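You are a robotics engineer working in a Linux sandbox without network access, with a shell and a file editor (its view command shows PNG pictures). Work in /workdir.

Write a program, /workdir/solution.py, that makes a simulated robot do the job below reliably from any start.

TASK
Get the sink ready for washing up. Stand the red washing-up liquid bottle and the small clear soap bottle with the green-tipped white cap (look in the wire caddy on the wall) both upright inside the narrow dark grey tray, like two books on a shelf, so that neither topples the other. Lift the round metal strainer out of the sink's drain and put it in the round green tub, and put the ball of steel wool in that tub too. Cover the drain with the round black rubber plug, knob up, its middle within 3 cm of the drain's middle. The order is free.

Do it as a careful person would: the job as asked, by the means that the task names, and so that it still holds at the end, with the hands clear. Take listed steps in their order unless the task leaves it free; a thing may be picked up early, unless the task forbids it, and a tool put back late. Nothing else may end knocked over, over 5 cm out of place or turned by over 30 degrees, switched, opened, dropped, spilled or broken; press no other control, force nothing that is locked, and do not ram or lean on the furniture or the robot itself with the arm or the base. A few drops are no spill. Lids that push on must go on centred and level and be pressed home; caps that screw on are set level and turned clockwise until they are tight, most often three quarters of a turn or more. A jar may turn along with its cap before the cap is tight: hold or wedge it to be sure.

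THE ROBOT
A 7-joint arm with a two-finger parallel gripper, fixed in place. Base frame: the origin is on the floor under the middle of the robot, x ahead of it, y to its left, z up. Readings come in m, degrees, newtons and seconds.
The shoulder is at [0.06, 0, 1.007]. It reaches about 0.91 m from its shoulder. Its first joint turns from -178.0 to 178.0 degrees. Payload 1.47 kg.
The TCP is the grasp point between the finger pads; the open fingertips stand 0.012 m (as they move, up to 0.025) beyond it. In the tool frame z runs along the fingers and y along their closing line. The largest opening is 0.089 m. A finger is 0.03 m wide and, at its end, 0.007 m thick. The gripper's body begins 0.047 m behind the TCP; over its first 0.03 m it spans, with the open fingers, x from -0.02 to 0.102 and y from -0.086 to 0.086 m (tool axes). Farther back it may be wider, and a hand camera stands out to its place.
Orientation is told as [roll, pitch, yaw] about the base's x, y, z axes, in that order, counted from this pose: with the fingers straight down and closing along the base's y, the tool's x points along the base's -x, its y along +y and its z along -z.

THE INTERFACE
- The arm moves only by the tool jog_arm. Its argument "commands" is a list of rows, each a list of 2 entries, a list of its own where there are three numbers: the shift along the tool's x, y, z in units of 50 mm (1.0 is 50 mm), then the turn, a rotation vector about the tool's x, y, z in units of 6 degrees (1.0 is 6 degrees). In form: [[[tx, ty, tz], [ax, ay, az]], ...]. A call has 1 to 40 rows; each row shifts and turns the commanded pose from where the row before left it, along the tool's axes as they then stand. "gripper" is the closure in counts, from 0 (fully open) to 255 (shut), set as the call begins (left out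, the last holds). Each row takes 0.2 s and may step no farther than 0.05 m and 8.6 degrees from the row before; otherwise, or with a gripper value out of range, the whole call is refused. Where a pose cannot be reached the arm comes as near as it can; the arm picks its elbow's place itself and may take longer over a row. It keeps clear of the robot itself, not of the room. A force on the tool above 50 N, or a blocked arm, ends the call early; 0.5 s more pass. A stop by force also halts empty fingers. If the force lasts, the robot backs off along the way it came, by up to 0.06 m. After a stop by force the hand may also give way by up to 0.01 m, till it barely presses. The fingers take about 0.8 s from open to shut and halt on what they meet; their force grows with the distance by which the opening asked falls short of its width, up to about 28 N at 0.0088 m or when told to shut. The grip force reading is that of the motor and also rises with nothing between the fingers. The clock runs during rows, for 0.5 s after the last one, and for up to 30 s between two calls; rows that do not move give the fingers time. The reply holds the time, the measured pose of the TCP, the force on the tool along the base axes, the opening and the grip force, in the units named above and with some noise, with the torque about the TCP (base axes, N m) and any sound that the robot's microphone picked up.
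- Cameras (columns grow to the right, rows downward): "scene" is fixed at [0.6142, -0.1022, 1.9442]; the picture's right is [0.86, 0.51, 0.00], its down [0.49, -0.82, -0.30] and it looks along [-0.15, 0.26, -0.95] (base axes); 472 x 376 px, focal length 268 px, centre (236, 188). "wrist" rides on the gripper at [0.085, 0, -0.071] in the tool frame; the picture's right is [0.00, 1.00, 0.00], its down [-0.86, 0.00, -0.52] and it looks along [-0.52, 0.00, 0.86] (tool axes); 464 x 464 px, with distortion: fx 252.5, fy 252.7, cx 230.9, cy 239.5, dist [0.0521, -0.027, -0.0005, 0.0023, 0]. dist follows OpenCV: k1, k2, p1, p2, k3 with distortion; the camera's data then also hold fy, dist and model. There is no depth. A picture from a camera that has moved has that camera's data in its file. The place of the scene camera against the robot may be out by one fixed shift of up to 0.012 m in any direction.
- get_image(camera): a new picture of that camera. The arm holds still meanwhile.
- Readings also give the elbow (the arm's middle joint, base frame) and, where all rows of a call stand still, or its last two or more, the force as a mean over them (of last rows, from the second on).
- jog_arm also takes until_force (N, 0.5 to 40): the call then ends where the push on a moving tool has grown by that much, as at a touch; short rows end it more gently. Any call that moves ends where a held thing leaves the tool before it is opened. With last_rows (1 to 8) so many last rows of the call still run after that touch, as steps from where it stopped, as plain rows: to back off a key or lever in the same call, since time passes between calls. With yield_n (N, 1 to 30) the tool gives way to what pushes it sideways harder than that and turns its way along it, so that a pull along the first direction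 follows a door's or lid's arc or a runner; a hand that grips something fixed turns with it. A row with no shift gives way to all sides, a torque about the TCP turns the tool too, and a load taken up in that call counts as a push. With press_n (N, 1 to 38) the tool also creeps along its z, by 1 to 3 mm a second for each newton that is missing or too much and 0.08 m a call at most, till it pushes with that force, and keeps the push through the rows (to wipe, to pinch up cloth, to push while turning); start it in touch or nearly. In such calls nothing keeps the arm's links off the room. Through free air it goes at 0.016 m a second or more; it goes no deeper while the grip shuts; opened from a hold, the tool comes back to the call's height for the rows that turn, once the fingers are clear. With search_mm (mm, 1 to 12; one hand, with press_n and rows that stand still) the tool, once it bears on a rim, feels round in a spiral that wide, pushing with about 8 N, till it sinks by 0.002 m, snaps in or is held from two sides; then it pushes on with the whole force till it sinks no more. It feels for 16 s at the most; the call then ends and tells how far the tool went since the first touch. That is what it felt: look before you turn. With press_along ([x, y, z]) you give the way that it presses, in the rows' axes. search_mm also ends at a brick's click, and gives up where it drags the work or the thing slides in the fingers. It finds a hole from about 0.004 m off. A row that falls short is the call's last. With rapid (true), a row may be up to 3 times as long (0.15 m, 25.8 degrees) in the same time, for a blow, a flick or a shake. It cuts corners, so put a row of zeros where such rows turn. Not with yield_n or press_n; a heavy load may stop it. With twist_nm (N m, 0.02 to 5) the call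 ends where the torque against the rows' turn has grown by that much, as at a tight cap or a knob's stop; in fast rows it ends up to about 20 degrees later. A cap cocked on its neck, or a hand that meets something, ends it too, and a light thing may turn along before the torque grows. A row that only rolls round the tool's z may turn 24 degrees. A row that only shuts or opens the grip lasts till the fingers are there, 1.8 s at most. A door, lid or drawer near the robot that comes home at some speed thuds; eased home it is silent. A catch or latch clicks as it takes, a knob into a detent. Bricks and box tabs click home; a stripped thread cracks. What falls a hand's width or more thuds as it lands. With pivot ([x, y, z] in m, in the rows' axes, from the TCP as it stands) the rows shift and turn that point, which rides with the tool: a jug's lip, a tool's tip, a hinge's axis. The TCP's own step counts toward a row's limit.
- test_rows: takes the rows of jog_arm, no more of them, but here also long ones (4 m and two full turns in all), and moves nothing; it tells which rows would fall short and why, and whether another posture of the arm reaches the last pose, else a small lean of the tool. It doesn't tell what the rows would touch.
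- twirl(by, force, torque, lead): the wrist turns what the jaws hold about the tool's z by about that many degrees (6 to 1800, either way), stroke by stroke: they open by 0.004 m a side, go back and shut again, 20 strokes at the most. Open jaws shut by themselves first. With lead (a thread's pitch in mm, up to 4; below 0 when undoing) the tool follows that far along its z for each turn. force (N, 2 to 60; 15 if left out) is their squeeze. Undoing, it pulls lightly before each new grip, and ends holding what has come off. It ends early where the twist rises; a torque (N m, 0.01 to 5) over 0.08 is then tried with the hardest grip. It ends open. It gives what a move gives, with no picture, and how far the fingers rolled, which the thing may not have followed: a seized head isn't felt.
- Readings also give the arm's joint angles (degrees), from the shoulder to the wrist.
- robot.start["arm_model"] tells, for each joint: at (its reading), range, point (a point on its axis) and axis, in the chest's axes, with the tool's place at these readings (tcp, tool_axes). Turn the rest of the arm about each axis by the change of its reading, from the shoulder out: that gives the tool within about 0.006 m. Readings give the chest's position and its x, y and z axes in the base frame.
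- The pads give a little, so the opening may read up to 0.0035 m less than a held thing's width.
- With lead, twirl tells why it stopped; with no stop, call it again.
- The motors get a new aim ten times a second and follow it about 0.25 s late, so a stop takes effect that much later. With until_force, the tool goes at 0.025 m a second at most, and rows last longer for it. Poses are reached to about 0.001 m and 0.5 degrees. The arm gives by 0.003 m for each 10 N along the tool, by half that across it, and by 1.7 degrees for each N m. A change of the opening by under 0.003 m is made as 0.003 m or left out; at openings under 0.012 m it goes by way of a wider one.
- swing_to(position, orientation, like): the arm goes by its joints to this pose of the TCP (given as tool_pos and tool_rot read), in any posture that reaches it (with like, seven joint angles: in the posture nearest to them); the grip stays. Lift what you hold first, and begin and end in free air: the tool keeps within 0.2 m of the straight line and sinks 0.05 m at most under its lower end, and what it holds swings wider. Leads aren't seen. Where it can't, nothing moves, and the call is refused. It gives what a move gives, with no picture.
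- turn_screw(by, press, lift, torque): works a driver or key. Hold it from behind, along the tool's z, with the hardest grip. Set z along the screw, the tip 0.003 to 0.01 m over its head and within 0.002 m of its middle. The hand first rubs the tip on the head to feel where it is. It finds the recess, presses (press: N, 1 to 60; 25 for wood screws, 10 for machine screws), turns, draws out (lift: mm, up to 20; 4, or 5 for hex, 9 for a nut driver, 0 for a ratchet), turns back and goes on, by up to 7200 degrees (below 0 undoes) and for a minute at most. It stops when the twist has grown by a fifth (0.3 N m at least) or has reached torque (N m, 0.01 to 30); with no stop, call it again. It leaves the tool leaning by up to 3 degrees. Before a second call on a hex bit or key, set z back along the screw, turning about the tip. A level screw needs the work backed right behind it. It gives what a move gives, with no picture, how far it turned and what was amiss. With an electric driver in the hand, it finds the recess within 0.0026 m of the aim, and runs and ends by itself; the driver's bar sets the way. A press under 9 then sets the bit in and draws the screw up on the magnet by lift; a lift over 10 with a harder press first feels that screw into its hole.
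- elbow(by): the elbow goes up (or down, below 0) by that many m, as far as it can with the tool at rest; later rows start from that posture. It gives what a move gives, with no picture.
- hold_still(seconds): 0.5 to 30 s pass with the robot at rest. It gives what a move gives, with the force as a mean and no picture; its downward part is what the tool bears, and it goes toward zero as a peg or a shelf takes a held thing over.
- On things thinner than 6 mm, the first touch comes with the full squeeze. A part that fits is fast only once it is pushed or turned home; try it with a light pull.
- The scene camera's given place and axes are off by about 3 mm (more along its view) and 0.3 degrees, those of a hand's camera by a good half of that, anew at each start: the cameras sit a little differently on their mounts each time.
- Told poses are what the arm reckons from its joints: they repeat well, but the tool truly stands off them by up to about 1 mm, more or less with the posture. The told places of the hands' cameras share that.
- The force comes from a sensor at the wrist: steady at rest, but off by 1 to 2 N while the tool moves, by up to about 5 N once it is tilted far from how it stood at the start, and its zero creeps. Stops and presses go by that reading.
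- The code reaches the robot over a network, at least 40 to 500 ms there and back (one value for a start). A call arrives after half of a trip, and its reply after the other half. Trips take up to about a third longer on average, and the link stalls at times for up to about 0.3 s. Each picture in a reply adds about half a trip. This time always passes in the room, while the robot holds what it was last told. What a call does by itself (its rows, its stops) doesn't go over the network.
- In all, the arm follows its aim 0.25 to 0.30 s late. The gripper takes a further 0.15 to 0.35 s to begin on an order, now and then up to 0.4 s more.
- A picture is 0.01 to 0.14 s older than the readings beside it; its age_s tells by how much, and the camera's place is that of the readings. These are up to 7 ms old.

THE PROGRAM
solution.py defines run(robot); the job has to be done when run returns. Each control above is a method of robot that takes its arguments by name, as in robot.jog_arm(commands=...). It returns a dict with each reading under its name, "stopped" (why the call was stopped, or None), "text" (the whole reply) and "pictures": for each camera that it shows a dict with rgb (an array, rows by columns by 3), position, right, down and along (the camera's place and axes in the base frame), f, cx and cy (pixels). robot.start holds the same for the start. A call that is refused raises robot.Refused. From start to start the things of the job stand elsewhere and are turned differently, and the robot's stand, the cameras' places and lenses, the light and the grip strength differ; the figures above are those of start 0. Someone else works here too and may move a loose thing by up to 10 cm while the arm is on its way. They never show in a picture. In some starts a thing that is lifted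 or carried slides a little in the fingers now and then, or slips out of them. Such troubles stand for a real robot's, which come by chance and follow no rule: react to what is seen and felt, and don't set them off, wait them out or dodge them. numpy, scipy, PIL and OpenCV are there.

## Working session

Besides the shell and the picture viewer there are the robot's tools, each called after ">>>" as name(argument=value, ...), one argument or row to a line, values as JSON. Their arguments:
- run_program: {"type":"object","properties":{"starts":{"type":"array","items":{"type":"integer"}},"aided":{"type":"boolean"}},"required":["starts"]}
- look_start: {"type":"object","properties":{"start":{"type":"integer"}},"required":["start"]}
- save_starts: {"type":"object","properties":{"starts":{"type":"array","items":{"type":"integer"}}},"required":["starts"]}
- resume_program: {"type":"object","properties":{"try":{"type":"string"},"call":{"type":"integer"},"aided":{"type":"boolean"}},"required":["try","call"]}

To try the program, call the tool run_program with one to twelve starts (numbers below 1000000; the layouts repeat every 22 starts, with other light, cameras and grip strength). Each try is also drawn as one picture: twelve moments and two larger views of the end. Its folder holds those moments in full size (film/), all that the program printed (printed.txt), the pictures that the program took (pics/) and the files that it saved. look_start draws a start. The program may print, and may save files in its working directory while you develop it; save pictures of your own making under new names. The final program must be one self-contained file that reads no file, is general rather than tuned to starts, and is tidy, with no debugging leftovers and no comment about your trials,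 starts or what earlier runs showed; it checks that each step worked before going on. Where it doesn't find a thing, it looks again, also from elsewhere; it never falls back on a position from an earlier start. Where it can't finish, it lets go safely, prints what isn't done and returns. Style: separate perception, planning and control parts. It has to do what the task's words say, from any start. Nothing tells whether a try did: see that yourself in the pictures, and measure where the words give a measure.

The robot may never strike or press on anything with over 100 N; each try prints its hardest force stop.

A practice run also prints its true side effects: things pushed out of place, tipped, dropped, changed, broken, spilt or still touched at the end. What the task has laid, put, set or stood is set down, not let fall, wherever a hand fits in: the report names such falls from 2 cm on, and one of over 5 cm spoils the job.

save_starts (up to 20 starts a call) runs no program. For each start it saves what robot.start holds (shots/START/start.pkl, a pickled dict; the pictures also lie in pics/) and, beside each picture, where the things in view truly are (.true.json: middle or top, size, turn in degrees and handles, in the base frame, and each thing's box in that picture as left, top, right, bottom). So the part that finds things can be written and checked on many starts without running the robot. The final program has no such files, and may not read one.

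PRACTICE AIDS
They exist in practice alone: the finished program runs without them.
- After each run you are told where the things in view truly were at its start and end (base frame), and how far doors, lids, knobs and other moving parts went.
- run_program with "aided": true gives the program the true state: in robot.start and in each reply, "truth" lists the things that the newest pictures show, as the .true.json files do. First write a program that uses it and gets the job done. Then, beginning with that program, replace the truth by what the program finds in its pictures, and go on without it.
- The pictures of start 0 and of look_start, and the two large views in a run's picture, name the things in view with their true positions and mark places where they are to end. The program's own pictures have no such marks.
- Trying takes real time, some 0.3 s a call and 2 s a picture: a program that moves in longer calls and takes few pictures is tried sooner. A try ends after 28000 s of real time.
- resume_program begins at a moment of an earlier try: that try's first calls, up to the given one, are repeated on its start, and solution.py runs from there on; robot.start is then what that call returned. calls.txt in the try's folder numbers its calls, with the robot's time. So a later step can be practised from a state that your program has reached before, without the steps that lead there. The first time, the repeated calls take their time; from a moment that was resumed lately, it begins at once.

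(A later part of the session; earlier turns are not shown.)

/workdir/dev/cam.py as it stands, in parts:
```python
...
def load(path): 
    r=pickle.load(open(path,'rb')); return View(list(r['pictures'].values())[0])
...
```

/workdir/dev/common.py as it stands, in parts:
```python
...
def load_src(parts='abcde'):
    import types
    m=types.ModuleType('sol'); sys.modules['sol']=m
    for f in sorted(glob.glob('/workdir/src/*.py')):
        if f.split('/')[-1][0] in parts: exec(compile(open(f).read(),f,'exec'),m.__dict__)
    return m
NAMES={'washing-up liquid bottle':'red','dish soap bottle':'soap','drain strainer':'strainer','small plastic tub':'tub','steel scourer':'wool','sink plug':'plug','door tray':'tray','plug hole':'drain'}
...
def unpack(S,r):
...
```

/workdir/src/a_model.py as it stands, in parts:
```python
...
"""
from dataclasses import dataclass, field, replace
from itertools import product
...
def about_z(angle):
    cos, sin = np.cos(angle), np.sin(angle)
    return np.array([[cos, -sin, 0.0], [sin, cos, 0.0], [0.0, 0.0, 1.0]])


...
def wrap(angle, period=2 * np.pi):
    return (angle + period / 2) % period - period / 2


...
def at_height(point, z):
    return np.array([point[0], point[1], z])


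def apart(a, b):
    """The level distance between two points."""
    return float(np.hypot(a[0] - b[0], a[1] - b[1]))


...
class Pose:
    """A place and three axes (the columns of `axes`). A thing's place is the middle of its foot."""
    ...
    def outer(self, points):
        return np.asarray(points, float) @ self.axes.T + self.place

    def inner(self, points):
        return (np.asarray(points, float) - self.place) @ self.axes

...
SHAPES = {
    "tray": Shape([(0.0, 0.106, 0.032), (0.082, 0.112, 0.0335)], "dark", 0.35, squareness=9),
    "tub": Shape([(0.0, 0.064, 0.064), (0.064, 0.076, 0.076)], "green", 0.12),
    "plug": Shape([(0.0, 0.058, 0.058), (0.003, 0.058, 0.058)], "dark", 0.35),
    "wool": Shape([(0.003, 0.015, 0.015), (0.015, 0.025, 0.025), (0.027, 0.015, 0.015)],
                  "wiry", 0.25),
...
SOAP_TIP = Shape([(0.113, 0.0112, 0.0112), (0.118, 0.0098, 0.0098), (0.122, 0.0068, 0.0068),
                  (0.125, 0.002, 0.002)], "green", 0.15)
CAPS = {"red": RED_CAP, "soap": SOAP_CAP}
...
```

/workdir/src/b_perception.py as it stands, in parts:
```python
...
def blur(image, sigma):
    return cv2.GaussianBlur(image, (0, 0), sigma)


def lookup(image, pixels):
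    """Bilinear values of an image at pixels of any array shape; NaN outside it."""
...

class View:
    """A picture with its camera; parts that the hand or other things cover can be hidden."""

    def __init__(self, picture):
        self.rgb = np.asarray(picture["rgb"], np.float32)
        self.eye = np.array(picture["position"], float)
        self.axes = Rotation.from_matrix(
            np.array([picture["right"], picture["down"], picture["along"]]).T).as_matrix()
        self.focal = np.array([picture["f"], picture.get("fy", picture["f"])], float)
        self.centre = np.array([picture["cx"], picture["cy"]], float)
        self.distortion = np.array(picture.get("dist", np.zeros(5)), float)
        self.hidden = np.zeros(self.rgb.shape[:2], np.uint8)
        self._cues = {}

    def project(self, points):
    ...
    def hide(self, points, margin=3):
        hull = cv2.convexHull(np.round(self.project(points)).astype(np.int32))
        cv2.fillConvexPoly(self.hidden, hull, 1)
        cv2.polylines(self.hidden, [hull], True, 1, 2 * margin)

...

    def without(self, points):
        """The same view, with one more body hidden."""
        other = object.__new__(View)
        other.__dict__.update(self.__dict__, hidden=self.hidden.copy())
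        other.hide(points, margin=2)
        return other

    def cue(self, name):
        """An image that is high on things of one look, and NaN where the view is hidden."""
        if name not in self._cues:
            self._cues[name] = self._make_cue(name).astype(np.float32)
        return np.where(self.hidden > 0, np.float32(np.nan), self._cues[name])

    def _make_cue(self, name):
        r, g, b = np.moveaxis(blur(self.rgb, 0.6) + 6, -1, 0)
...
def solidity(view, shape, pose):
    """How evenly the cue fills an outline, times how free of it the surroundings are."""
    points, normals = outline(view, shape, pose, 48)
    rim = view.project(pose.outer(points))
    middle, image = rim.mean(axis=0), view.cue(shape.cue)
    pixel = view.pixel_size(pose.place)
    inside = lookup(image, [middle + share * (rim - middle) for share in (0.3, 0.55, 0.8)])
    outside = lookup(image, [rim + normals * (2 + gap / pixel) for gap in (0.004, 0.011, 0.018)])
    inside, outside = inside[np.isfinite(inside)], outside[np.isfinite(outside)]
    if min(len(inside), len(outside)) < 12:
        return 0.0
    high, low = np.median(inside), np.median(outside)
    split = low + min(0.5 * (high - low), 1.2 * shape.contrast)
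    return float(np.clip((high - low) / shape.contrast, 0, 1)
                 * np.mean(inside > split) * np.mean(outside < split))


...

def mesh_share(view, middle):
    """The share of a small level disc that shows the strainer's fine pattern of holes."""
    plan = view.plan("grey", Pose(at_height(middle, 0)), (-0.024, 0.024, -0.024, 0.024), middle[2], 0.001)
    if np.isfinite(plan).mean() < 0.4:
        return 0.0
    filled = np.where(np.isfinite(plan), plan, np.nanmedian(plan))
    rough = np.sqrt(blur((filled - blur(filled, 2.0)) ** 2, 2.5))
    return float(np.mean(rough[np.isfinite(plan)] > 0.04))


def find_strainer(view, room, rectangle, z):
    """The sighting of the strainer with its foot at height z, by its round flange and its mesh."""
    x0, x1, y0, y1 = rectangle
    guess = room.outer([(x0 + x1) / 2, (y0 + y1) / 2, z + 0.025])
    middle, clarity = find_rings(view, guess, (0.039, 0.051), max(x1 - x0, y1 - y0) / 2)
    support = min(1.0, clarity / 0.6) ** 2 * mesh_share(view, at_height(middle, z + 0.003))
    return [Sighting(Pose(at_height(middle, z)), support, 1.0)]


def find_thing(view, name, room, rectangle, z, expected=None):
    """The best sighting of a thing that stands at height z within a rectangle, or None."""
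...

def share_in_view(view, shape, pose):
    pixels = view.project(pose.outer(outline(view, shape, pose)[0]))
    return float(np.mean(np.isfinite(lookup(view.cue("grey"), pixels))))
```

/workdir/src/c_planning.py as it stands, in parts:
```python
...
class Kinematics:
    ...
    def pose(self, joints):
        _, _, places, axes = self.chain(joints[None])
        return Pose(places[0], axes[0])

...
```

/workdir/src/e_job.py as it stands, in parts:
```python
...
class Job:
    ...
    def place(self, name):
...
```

View /workdir/view/a.png

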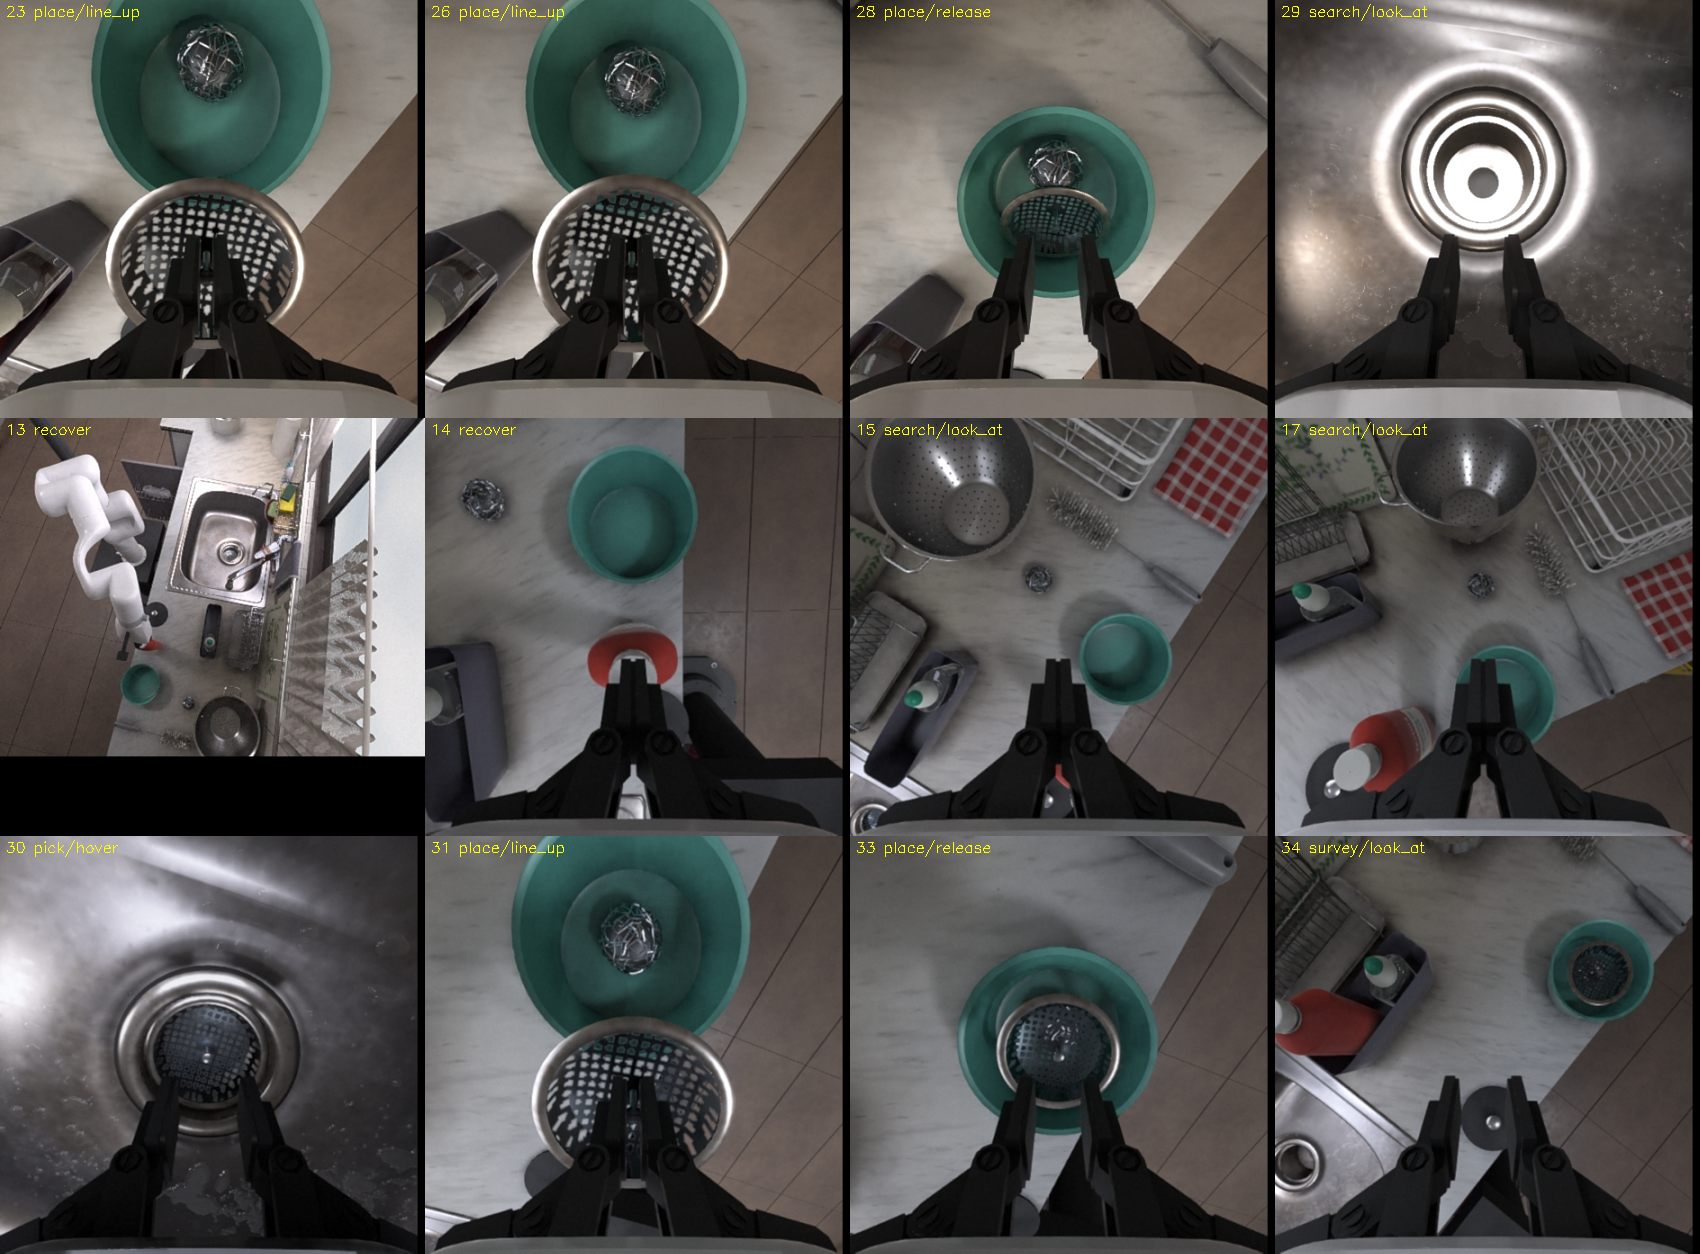

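```bash
cd /workdir; python3 - <<'E'
p='/workdir/src/b_perception.py'; s=open(p).read()
s=s.replace('''class View:
''','''def white_balanced(rgb):
    """A picture without its colour cast; most of the kitchen is grey."""
    levels = np.log(rgb[::4, ::4].reshape(-1, 3) + 6)
    tints = (levels - levels.mean(axis=1, keepdims=True))[(levels.min(axis=1) > 3.7) & (levels.max(axis=1) < 5.5)]
    cast = np.zeros(3)
    for spread in (0.25, 0.12):
        greys = tints[np.linalg.norm(tints - cast, axis=1) < spread]
        cast = np.median(greys, axis=0) if len(greys) > 100 else cast
    return (rgb * np.exp(-cast)).astype(np.float32)


class View:
''')
s=s.replace('''self.rgb = np.asarray(picture["rgb"], np.float32)''','''self.rgb = white_balanced(np.asarray(picture["rgb"], np.float32))''')
s=s.replace('''    def without(self, points):
        """The same view, with one more body hidden."""
        other = object.__new__(View)
        other.__dict__.update(self.__dict__, hidden=self.hidden.copy())
        other.hide(points, margin=2)
        return other
''','''    def without(self, points):
        """The same view, with one more body hidden."""
        other = copy(self)
        other.hidden = self.hidden.copy()
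        other.hide(points, margin=2)
        return other

    def share_seen(self, points, camera=None):
        """The share of some points that isn't hidden, for the camera at its own or another pose."""
        other = copy(self)
        if camera:
            other.eye, other.axes = camera.place, camera.axes
        return float(np.mean(lookup(self.hidden.astype(np.float32), other.project(points)) < 0.5))
''')
s=s[:s.index("\n\ndef share_in_view")]
a=s.index("def mesh_share");b=s.index("def find_strainer")
s=s[:a]+'''def mesh_share(view, middle, radius=0.028):
    """The share of a level disc that shows a fine pattern, as of holes or wire, not just edges."""
    ticks = np.arange(-radius - 0.005, radius + 0.005, 0.001)
    plan = view.plan("grey", Pose(at_height(middle, 0)), (ticks[0], ticks[-1] + 0.0005) * 2, middle[2], 0.001)
    disc = np.isfinite(plan) & (np.hypot(*np.meshgrid(ticks, ticks)) < radius)
    if disc.sum() < 0.35 * np.pi * (radius / 0.001) ** 2:
        return 0.0
    gy, gx = np.nan_to_num(np.gradient(blur(plan, 0.7)))
    xx, xy, yy = (blur(product, 2.5) for product in (gx * gx, gx * gy, gy * gy))
    mean, lopsided = (xx + yy) / 2, np.hypot((xx - yy) / 2, xy)
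    return float(np.mean(((mean - lopsided > 0.013 ** 2) & (lopsided < 0.8 * mean))[disc]))


'''+s[b:]
s=s.replace('''    inside = lookup(image, [middle + share * (rim - middle) for share in (0.3, 0.55, 0.8)])''','''    shares = (0.8, 0.87, 0.93) if shape is SHAPES["tub"] else (0.3, 0.55, 0.8)
    inside = lookup(image, [middle + share * (rim - middle) for share in shares])''')
open(p,'w').write(s)
p='/workdir/src/a_model.py'; s=open(p).read()
s=s.replace("from dataclasses","from copy import copy\nfrom dataclasses")
open(p,'w').write(s)
E
cd dev; cat >> common.py <<'E'
def corpus(S,pattern='0*',tags=None):
    for f in sorted(glob.glob('/workdir/runs/%s/v*.pkl'%pattern)):
        r=pickle.load(open(f,'rb'))
        if not r['truth'] or 'dist' not in r['picture'] or (tags and not any(t in r['tag'] for t in tags)): continue
        r=unpack(S,r); r['id']=f.split('/')[-2].replace('_start','_')+':'+f[-7:-4]
        if r['load']:
            for sh in (S.SHAPES[r['load'].name],S.CAPS.get(r['load'].name)):
                if sh: r['view'].hide((r['tool']@r['load'].pose).outer(sh.points),margin=8)
        r['tilt']={NAMES[t['name']]:t.get('tilt',0) for t in r['truth'] if t['name'] in NAMES}
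        yield r
E
cat > e1.py <<'E'
from common import *
import collections
S=load_src('abc')
res=collections.defaultdict(list)
for r in corpus(S,sys.argv[1] if len(sys.argv)>1 else '0*'):
    v=r['view']; T=r['T']; room=r['room']
    D=S.at_height(room.place,0.619)
    if v.share_seen(S.Pose(D).outer(S.SHAPES['strainer'].points))>0.6 and np.linalg.norm(v.eye-D)<0.36 and v.eye[2]-0.62>0.8*np.linalg.norm(v.eye-D):
        inn='strainer' in T and T['strainer'].place[2]<0.63
        pl='plug' in T and T['plug'].place[2]<0.7
        res['drain mesh '+('in' if inn else 'plug' if pl else 'out')].append((S.mesh_share(v,D),r['id']))
    if 'tub' in T:
        c=S.at_height(T['tub'].place,0.845)
        if v.share_seen(S.Pose(c).outer(S.SHAPES['strainer'].points))>0.6 and v.eye[2]-0.845>0.85*np.linalg.norm(v.eye-c):
            k=[n for n in ('wool','strainer') if n in T and S.apart(T[n].place,c)<0.06 and T[n].place[2]<0.87]
            res['tub mesh %s %s'%(k,np.linalg.norm(v.eye-c)<0.3)].append((S.mesh_share(v,c,0.055),r['id']))
for k in sorted(res):
    a=sorted(res[k]); print(k,len(a),' '.join('%.2f(%s)'%x for x in a[:3]),'med %.2f'%a[len(a)//2][0],' '.join('%.2f(%s)'%x for x in a[-3:]))
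E
python3 e1.py
cat > e2.py <<'E'
from common import *
import collections
S=load_src('abc')
names=sys.argv[2].split(',')
res=collections.defaultdict(list); rng=np.random.default_rng(0)
for r in corpus(S,sys.argv[1]):
    T=r['T']; room=r['room']
    for n in names:
        if n not in T or (r['load'] and r['load'].name==n) or r['tilt'].get(n,0)>3: continue
        v=r['view']; t=T[n]; sh=S.SHAPES[n]
        if n=='tray': t=S.Pose(S.at_height(t.place,0.82),t.axes)
        for o in S.CAPS:
            if o in T and n not in S.CAPS and not (r['load'] and r['load'].name==o): v=v.without(T[o].outer(np.vstack([S.SHAPES[o].points,S.CAPS[o].points])))
        way=t.place+[0,0,sh.height]-v.eye
        pts=t.outer(S.SOAP_TIP.points if n=='soap' else sh.rings[-1])
        if v.share_seen(pts)<0.45 or np.linalg.norm(way)>0.55 or -way[2]<0.7*np.linalg.norm(way): continue
        z=t.place[2]; where='counter' if abs(z-0.82)<0.002 else 'z%.2f'%z
        if n=='wool' and where!='counter':
            if 'strainer' in T and T['strainer'].place[2]>0.8 and not r['load']: continue
            z=S.TUB_FLOOR_Z
        if n=='plug' and z<0.7: z=S.DRAIN_Z
        g=S.Pose(S.at_height(t.place+rng.normal(0,0.003,3),z),S.about_z(t.yaw+rng.normal(0,0.03))); x,y,_=room.inner(g.place)
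        s=S.find_thing(v,n,room,(x-.02,x+.02,y-.02,y+.02),z,g)
        tag=r['tag'].split('/'); tag=tag[-2] if tag[-1]=='look_at' else tag[-1]
        res[n,where,tag].append((s.merit if s else 0,S.apart(s.pose.place,t.place)*1000 if s else 99,abs(np.degrees(S.wrap(s.pose.yaw-t.yaw,np.pi))) if s and n in('red','tray') else 0,r['id']))
for k in sorted(res):
    a=sorted(res[k]); e=sorted(a,key=lambda x:-x[1])
    print(*k,len(a),'| merit med %.2f low'%a[len(a)//2][0],' '.join('%.2f(%s)'%(x[0],x[3]) for x in a[:2]),'| err med %.1f hi'%e[len(e)//2][1],' '.join('%.1f(%s m%.2f)'%(x[1],x[3],x[0]) for x in e[:2]),'| yaw %.1f'%max(x[2] for x in a))
E
python3 e2.py '008*' soap,tray,tub,red,wool,plug 2>&1 | sed 's/008_//g'
```

```text
drain mesh in 24 0.77(008_3:001) 0.84(006_1:003) 0.85(008_10:001) med 0.96 1.00(008_0:022) 1.00(008_10:030) 1.00(008_3:022)
drain mesh out 32 0.02(008_0:059) 0.02(008_0:029) 0.02(008_0:035) med 0.31 0.34(008_0:046) 0.35(008_0:048) 0.35(008_0:044)
drain mesh plug 9 0.09(008_3:037) 0.10(008_3:031) 0.10(008_15:035) med 0.11 0.14(008_17:027) 0.14(008_4:029) 0.31(008_3:034)
tub mesh ['strainer'] False 2 0.69(008_15:032) 0.70(008_15:036) med 0.70 0.69(008_15:032) 0.70(008_15:036)
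tub mesh ['strainer'] True 2 0.62(008_17:023) 0.65(008_15:031) med 0.65 0.62(008_17:023) 0.65(008_15:031)
tub mesh ['wool', 'strainer'] False 11 0.51(008_2:033) 0.51(008_2:029) 0.63(008_0:064) med 0.65 0.74(008_3:033) 0.76(008_4:030) 0.78(008_4:026)
tub mesh ['wool', 'strainer'] True 6 0.63(008_4:025) 0.70(008_10:033) 0.71(008_3:025) med 0.73 0.73(008_2:028) 0.74(008_0:028) 0.79(008_2:026)
tub mesh ['wool'] False 7 0.29(008_0:021) 0.29(008_0:017) 0.30(008_0:016) med 0.34 0.34(008_4:021) 0.34(008_2:022) 0.36(008_3:021)
tub mesh ['wool'] True 13 0.29(008_0:023) 0.30(008_0:026) 0.31(008_10:031) med 0.38 0.44(008_2:021) 0.45(007_1:020) 0.48(008_3:020)
tub mesh [] False 36 0.00(008_0:006) 0.00(008_0:011) 0.00(008_10:014) med 0.01 0.05(007_1:007) 0.05(008_2:016) 0.06(008_2:006)
tub mesh [] True 8 0.00(008_17:021) 0.01(008_0:013) 0.01(008_3:018) med 0.02 0.03(008_10:026) 0.06(007_1:018) 0.06(008_2:018)
plug counter hover 19 | merit med 0.90 low 0.60(10:020) 0.61(10:012) | err med 1.6 hi 4.2(17:015 m0.93) 3.5(3:012 m0.93) | yaw 0.0
plug counter line_up 6 | merit med 0.95 low 0.60(0:009) 0.80(10:022) | err med 3.3 hi 5.6(2:009 m0.95) 5.2(2:008 m0.97) | yaw 0.0
plug counter release 9 | merit med 0.87 low 0.55(0:010) 0.76(0:020) | err med 3.1 hi 5.9(2:010 m0.96) 4.1(2:015 m0.87) | yaw 0.0
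plug counter search 5 | merit med 0.91 low 0.75(10:019) 0.81(6:004) | err med 2.5 hi 4.3(6:004 m0.81) 2.5(6:003 m0.97) | yaw 0.0
plug counter survey 32 | merit med 0.92 low 0.65(10:006) 0.65(10:024) | err med 2.3 hi 3.5(3:016 m0.87) 3.4(17:024 m0.96) | yaw 0.0
plug z0.65 release 7 | merit med 0.61 low 0.25(3:031) 0.26(0:063) | err med 2.2 hi 8.3(0:063 m0.26) 2.4(15:035 m0.71) | yaw 0.0
plug z0.65 search 2 | merit med 0.44 low 0.26(3:034) 0.44(3:037) | err med 1.7 hi 10.0(3:034 m0.26) 1.7(3:037 m0.44) | yaw 0.0
red counter hover 8 | merit med 0.76 low 0.69(17:015) 0.70(0:017) | err med 0.5 hi 2.9(17:015 m0.69) 2.5(2:012 m0.91) | yaw 3.0
red counter search 2 | merit med 0.97 low 0.95(6:007) 0.97(6:003) | err med 1.4 hi 2.4(6:003 m0.97) 1.4(6:007 m0.95) | yaw 3.2
red counter survey 16 | merit med 0.96 low 0.77(4:011) 0.84(4:006) | err med 2.0 hi 3.4(2:006 m0.92) 3.1(2:011 m0.95) | yaw 4.3
red z0.82 release 7 | merit med 0.73 low 0.59(10:023) 0.66(0:020) | err med 2.1 hi 3.0(0:020 m0.66) 2.4(15:015 m0.74) | yaw 17.9
red z0.82 search 1 | merit med 0.67 low 0.67(3:032) | err med 2.0 hi 2.0(3:032 m0.67) | yaw 10.8
red z0.82 survey 26 | merit med 0.62 low 0.52(3:038) 0.54(0:064) | err med 1.5 hi 6.5(3:016 m0.55) 6.5(3:021 m0.54) | yaw 51.9
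soap z0.82 hover 4 | merit med 1.00 low 1.00(0:017) 1.00(2:012) | err med 1.7 hi 4.0(10:012 m1.00) 3.7(10:020 m1.00) | yaw 0.0
soap z0.82 line_up 14 | merit med 1.00 low 0.99(17:017) 0.99(17:016) | err med 2.0 hi 3.8(0:019 m1.00) 3.6(0:018 m1.00) | yaw 0.0
soap z0.82 release 14 | merit med 1.00 low 0.93(17:010) 0.98(4:010) | err med 1.7 hi 3.6(0:020 m1.00) 3.0(2:015 m1.00) | yaw 0.0
soap z0.82 search 5 | merit med 1.00 low 0.98(10:017) 1.00(3:035) | err med 2.1 hi 3.5(10:015 m1.00) 3.0(10:019 m1.00) | yaw 0.0
soap z0.82 survey 35 | merit med 1.00 low 0.78(10:040) 0.78(15:032) | err med 1.8 hi 4.2(17:028 m1.00) 4.2(17:019 m1.00) | yaw 0.0
soap z0.94 hover 7 | merit med 1.00 low 1.00(17:007) 1.00(2:007) | err med 1.4 hi 4.5(0:007 m1.00) 2.1(4:007 m1.00) | yaw 0.0
soap z0.94 measure_soap 21 | merit med 1.00 low 0.83(3:003) 0.91(3:005) | err med 2.2 hi 4.0(0:005 m1.00) 3.9(0:003 m1.00) | yaw 0.0
soap z0.94 search 10 | merit med 1.00 low 0.91(10:002) 1.00(17:002) | err med 1.7 hi 3.6(0:002 m1.00) 3.3(4:002 m1.00) | yaw 0.0
tray counter line_up 21 | merit med 0.84 low 0.44(15:008) 0.49(4:013) | err med 2.6 hi 5.4(0:019 m0.89) 4.7(4:013 m0.49) | yaw 5.1
tray counter release 9 | merit med 0.83 low 0.56(15:010) 0.70(0:010) | err med 1.6 hi 3.2(10:023 m0.83) 2.9(17:018 m0.84) | yaw 0.8
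tray counter search 9 | merit med 0.26 low 0.18(6:011) 0.20(10:019) | err med 3.1 hi 18.7(6:012 m0.21) 8.1(6:011 m0.18) | yaw 8.1
tray counter survey 39 | merit med 0.44 low 0.22(4:030) 0.23(4:011) | err med 3.2 hi 6.4(10:034 m0.46) 6.4(10:024 m0.48) | yaw 3.3
tub counter hover 10 | merit med 0.99 low 0.45(0:012) 0.56(4:017) | err med 1.5 hi 4.5(2:012 m0.70) 3.4(17:015 m1.00) | yaw 0.0
tub counter line_up 30 | merit med 0.79 low 0.21(2:013) 0.36(0:019) | err med 1.5 hi 6.4(0:018 m0.47) 6.3(0:019 m0.36) | yaw 0.0
tub counter recover 1 | merit med 1.00 low 1.00(10:014) | err med 0.8 hi 0.8(10:014 m1.00) | yaw 0.0
tub counter release 13 | merit med 0.86 low 0.25(0:020) 0.58(2:026) | err med 1.4 hi 6.0(0:020 m0.25) 2.2(2:020 m0.80) | yaw 0.0
tub counter search 8 | merit med 0.98 low 0.53(2:021) 0.59(2:028) | err med 2.1 hi 3.5(6:012 m0.85) 2.3(6:004 m0.99) | yaw 0.0
tub counter survey 42 | merit med 0.77 low 0.69(17:028) 0.69(17:024) | err med 3.4 hi 5.3(2:022 m0.71) 4.6(2:006 m0.83) | yaw 0.0
wool counter hover 19 | merit med 0.70 low 0.40(2:012) 0.60(10:012) | err med 2.6 hi 5.5(4:012 m0.69) 4.3(2:012 m0.40) | yaw 0.0
wool counter line_up 25 | merit med 0.72 low 0.52(2:008) 0.57(2:014) | err med 2.5 hi 8.4(2:009 m0.61) 5.2(2:014 m0.57) | yaw 0.0
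wool counter recover 1 | merit med 0.57 low 0.57(10:014) | err med 2.8 hi 2.8(10:014 m0.57) | yaw 0.0
wool counter release 14 | merit med 0.65 low 0.55(2:015) 0.56(17:018) | err med 0.9 hi 5.3(17:018 m0.56) 4.1(2:015 m0.55) | yaw 0.0
wool counter search 8 | merit med 0.68 low 0.52(6:003) 0.52(6:011) | err med 1.3 hi 5.3(6:011 m0.52) 3.9(6:008 m0.68) | yaw 0.0
wool counter survey 26 | merit med 0.80 low 0.55(17:014) 0.55(10:024) | err med 2.6 hi 6.2(2:011 m0.86) 5.9(2:006 m0.91) | yaw 0.0
wool z0.82 hover 1 | merit med 0.60 low 0.60(0:017) | err med 1.4 hi 1.4(0:017 m0.60) | yaw 0.0
wool z0.82 line_up 10 | merit med 0.49 low 0.33(0:023) 0.34(10:031) | err med 2.9 hi 5.3(2:025 m0.51) 4.4(0:019 m0.71) | yaw 0.0
wool z0.82 release 6 | merit med 0.47 low 0.41(0:015) 0.44(10:028) | err med 1.8 hi 4.8(0:020 m0.56) 2.6(0:015 m0.41) | yaw 0.0
wool z0.82 search 1 | merit med 0.53 low 0.53(2:021) | err med 2.3 hi 2.3(2:021 m0.53) | yaw 0.0
wool z0.82 survey 6 | merit med 0.64 low 0.44(2:022) 0.60(10:029) | err med 2.4 hi 4.9(3:021 m0.76) 4.0(10:029 m0.60) | yaw 0.0
```

```bash
cd /workdir && ls . src dev runs && cat build.sh && wc -l src/*.py && cat src/a_model.py
```

```text
.:
build.sh
dev
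pics
runs
shots
solution.py
src
start0
view

dev:
cam.py
common.py
e1.py
e2.py
explib.py
hook.py
kin.py
mont.py
mp.py
mv.py
t1.py
t10.py
t2.py
t3.py
t4.py
t5.py
t6.py
t7.py
t8.py
t9.py
tab.py
tab2.py

runs:
003_start1
004_start3
005_start1
006_start1
007_start0
007_start1
007_start10
007_start3
008_start0
008_start10
008_start15
008_start17
008_start2
008_start3
008_start4
008_start6

src:
a_model.py
b_perception.py
c_planning.py
d_control.py
e_job.py
#!/bin/bash
cd /workdir
python3 - "$@" <<'P'
import glob,sys
s='\n\n'.join(open(f).read() for f in sorted(glob.glob('src/*.py')))
if 'dev' in sys.argv: s+=open('dev/hook.py').read()
for a in sys.argv[1:]:
    if a.endswith('.py'): s+=open(a).read()
open('solution.py','w').write(s)
compile(s,'solution.py','exec')
P
  149 src/a_model.py
  451 src/b_perception.py
  439 src/c_planning.py
   85 src/d_control.py
  313 src/e_job.py
 1437 total
"""Gets the sink ready for washing up.

Both bottles are stood in the tray, the steel wool and the strainer go into the tub, and the plug
covers the drain. The file has five parts: what the things and the kitchen measure, perception,
planning, control, and the job that ties them together. Lengths are in m, angles in radians.
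"""
from copy import copy
from dataclasses import dataclass, field, replace
from itertools import product

import cv2
import numpy as np
from scipy.sparse.csgraph import dijkstra
from scipy.spatial.transform import Rotation

# ======================================================================================
# Shapes and sizes
# ======================================================================================

UP = np.array([0.0, 0.0, 1.0])
DEG = np.pi / 180

COUNTER_Z = 0.82
BASIN_Z = 0.66
DRAIN_Z = 0.654
STRAINER_SEAT_Z = 0.616
CADDY_Z = 0.943
CADDY_RAIL_Z = 1.003
TRAY_FLOOR_Z = COUNTER_Z + 0.004
TUB_FLOOR_Z = COUNTER_Z + 0.005

# Rectangles (x from, x to, y from, y to) about the drain; x runs to the wall, y along it.
SINK_RIM = (-0.270, 0.198, -0.318, 0.318)
BASIN = (-0.237, 0.160, -0.266, 0.266)
BASIN_FLOOR = (-0.19, 0.11, -0.21, 0.21)
WORKTOP = (-0.333, 0.12, -0.93, -0.28)
CADDY = (0.165, 0.255, 0.0, 0.25)


def about_z(angle):
    cos, sin = np.cos(angle), np.sin(angle)
    return np.array([[cos, -sin, 0.0], [sin, cos, 0.0], [0.0, 0.0, 1.0]])


def heading(angle):
    return np.array([np.cos(angle), np.sin(angle), 0.0])


def wrap(angle, period=2 * np.pi):
    return (angle + period / 2) % period - period / 2


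def unit(vectors):
    return vectors / np.maximum(np.linalg.norm(vectors, axis=-1, keepdims=True), 1e-12)


def at_height(point, z):
    return np.array([point[0], point[1], z])


def apart(a, b):
    """The level distance between two points."""
    return float(np.hypot(a[0] - b[0], a[1] - b[1]))


def within(point, rectangle, margin=0.0):
    x0, x1, y0, y1 = rectangle
    return x0 - margin <= point[0] <= x1 + margin and y0 - margin <= point[1] <= y1 + margin


@dataclass(frozen=True)
class Pose:
    """A place and three axes (the columns of `axes`). A thing's place is the middle of its foot."""
    place: np.ndarray
    axes: np.ndarray = field(default_factory=lambda: np.eye(3))

    @classmethod
    def level(cls, x, y, z, yaw=0.0):
        return cls(np.array([x, y, z], float), about_z(yaw))

    @property
    def yaw(self):
        return float(np.arctan2(self.axes[1, 0], self.axes[0, 0]))

    @property
    def tilt(self):
        return float(np.arccos(np.clip(self.axes[2, 2], -1, 1)))

    def outer(self, points):
        return np.asarray(points, float) @ self.axes.T + self.place

    def inner(self, points):
        return (np.asarray(points, float) - self.place) @ self.axes

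    def shifted(self, by):
        return Pose(self.place + by, self.axes)

    def inverse(self):
        return Pose(-self.place @ self.axes, self.axes.T)

    def __matmul__(self, other):
        return Pose(self.outer(other.place), self.axes @ other.axes)


class Shape:
    """A stack of oval sections (height, half length, half width), told apart by a picture cue."""

    def __init__(self, sections, cue, contrast, squareness=2.0):
        self.sections = np.array(sections, float)
        self.cue, self.contrast = cue, contrast
        self.height = self.sections[-1, 0]
        self.half = self.sections[:, 1:].max(axis=0)
        self.is_round = bool(np.allclose(*self.half))
        turn = np.linspace(0, 2 * np.pi, 48, endpoint=False)
        ring = np.stack([np.cos(turn), np.sin(turn)], axis=1)
        ring /= (np.abs(ring) ** squareness).sum(axis=1, keepdims=True) ** (1 / squareness)
        self.rings = np.array([np.c_[ring * [a, b], np.full(len(ring), z)] for z, a, b in sections])
        tangent = (np.roll(ring, -1, axis=0) - np.roll(ring, 1, axis=0)) * self.half
        self.normals = unit(np.c_[tangent[:, 1], -tangent[:, 0]])
        self.points = self.rings.reshape(-1, 3)


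SHAPES = {
    "tray": Shape([(0.0, 0.106, 0.032), (0.082, 0.112, 0.0335)], "dark", 0.35, squareness=9),
    "tub": Shape([(0.0, 0.064, 0.064), (0.064, 0.076, 0.076)], "green", 0.12),
    "plug": Shape([(0.0, 0.058, 0.058), (0.003, 0.058, 0.058)], "dark", 0.35),
    "wool": Shape([(0.003, 0.015, 0.015), (0.015, 0.025, 0.025), (0.027, 0.015, 0.015)],
                  "wiry", 0.25),
    "strainer": Shape([(0.0, 0.033, 0.033), (0.025, 0.0485, 0.0485)], "ungreen", 0.12),
    "red": Shape([(0.0, 0.036, 0.022), (0.008, 0.039, 0.025), (0.15, 0.039, 0.025),
                  (0.168, 0.034, 0.022), (0.184, 0.016, 0.015)], "red", 0.16, squareness=2.6),
    "soap": Shape([(0.0, 0.033, 0.019), (0.005, 0.035, 0.021), (0.066, 0.035, 0.021),
                   (0.085, 0.019, 0.017)], "grey", 0.05, squareness=2.3),
}
RED_CAP = Shape([(0.187, 0.0155, 0.0155), (0.206, 0.0155, 0.0155)], "white", 0.3)
SOAP_CAP = Shape([(0.088, 0.019, 0.019), (0.1, 0.017, 0.017), (0.113, 0.0115, 0.0115),
                  (0.122, 0.007, 0.007), (0.125, 0.002, 0.002)], "white", 0.3)
SOAP_TIP = Shape([(0.113, 0.0112, 0.0112), (0.118, 0.0098, 0.0098), (0.122, 0.0068, 0.0068),
                  (0.125, 0.002, 0.002)], "green", 0.15)
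CAPS = {"red": RED_CAP, "soap": SOAP_CAP}

FULL_OPENING = 0.089


def fingertip(opening):
    """How far the fingertips stand beyond the TCP; they advance as the grip closes."""
    return 0.025 - 0.012 * (opening / FULL_OPENING) ** 3
```

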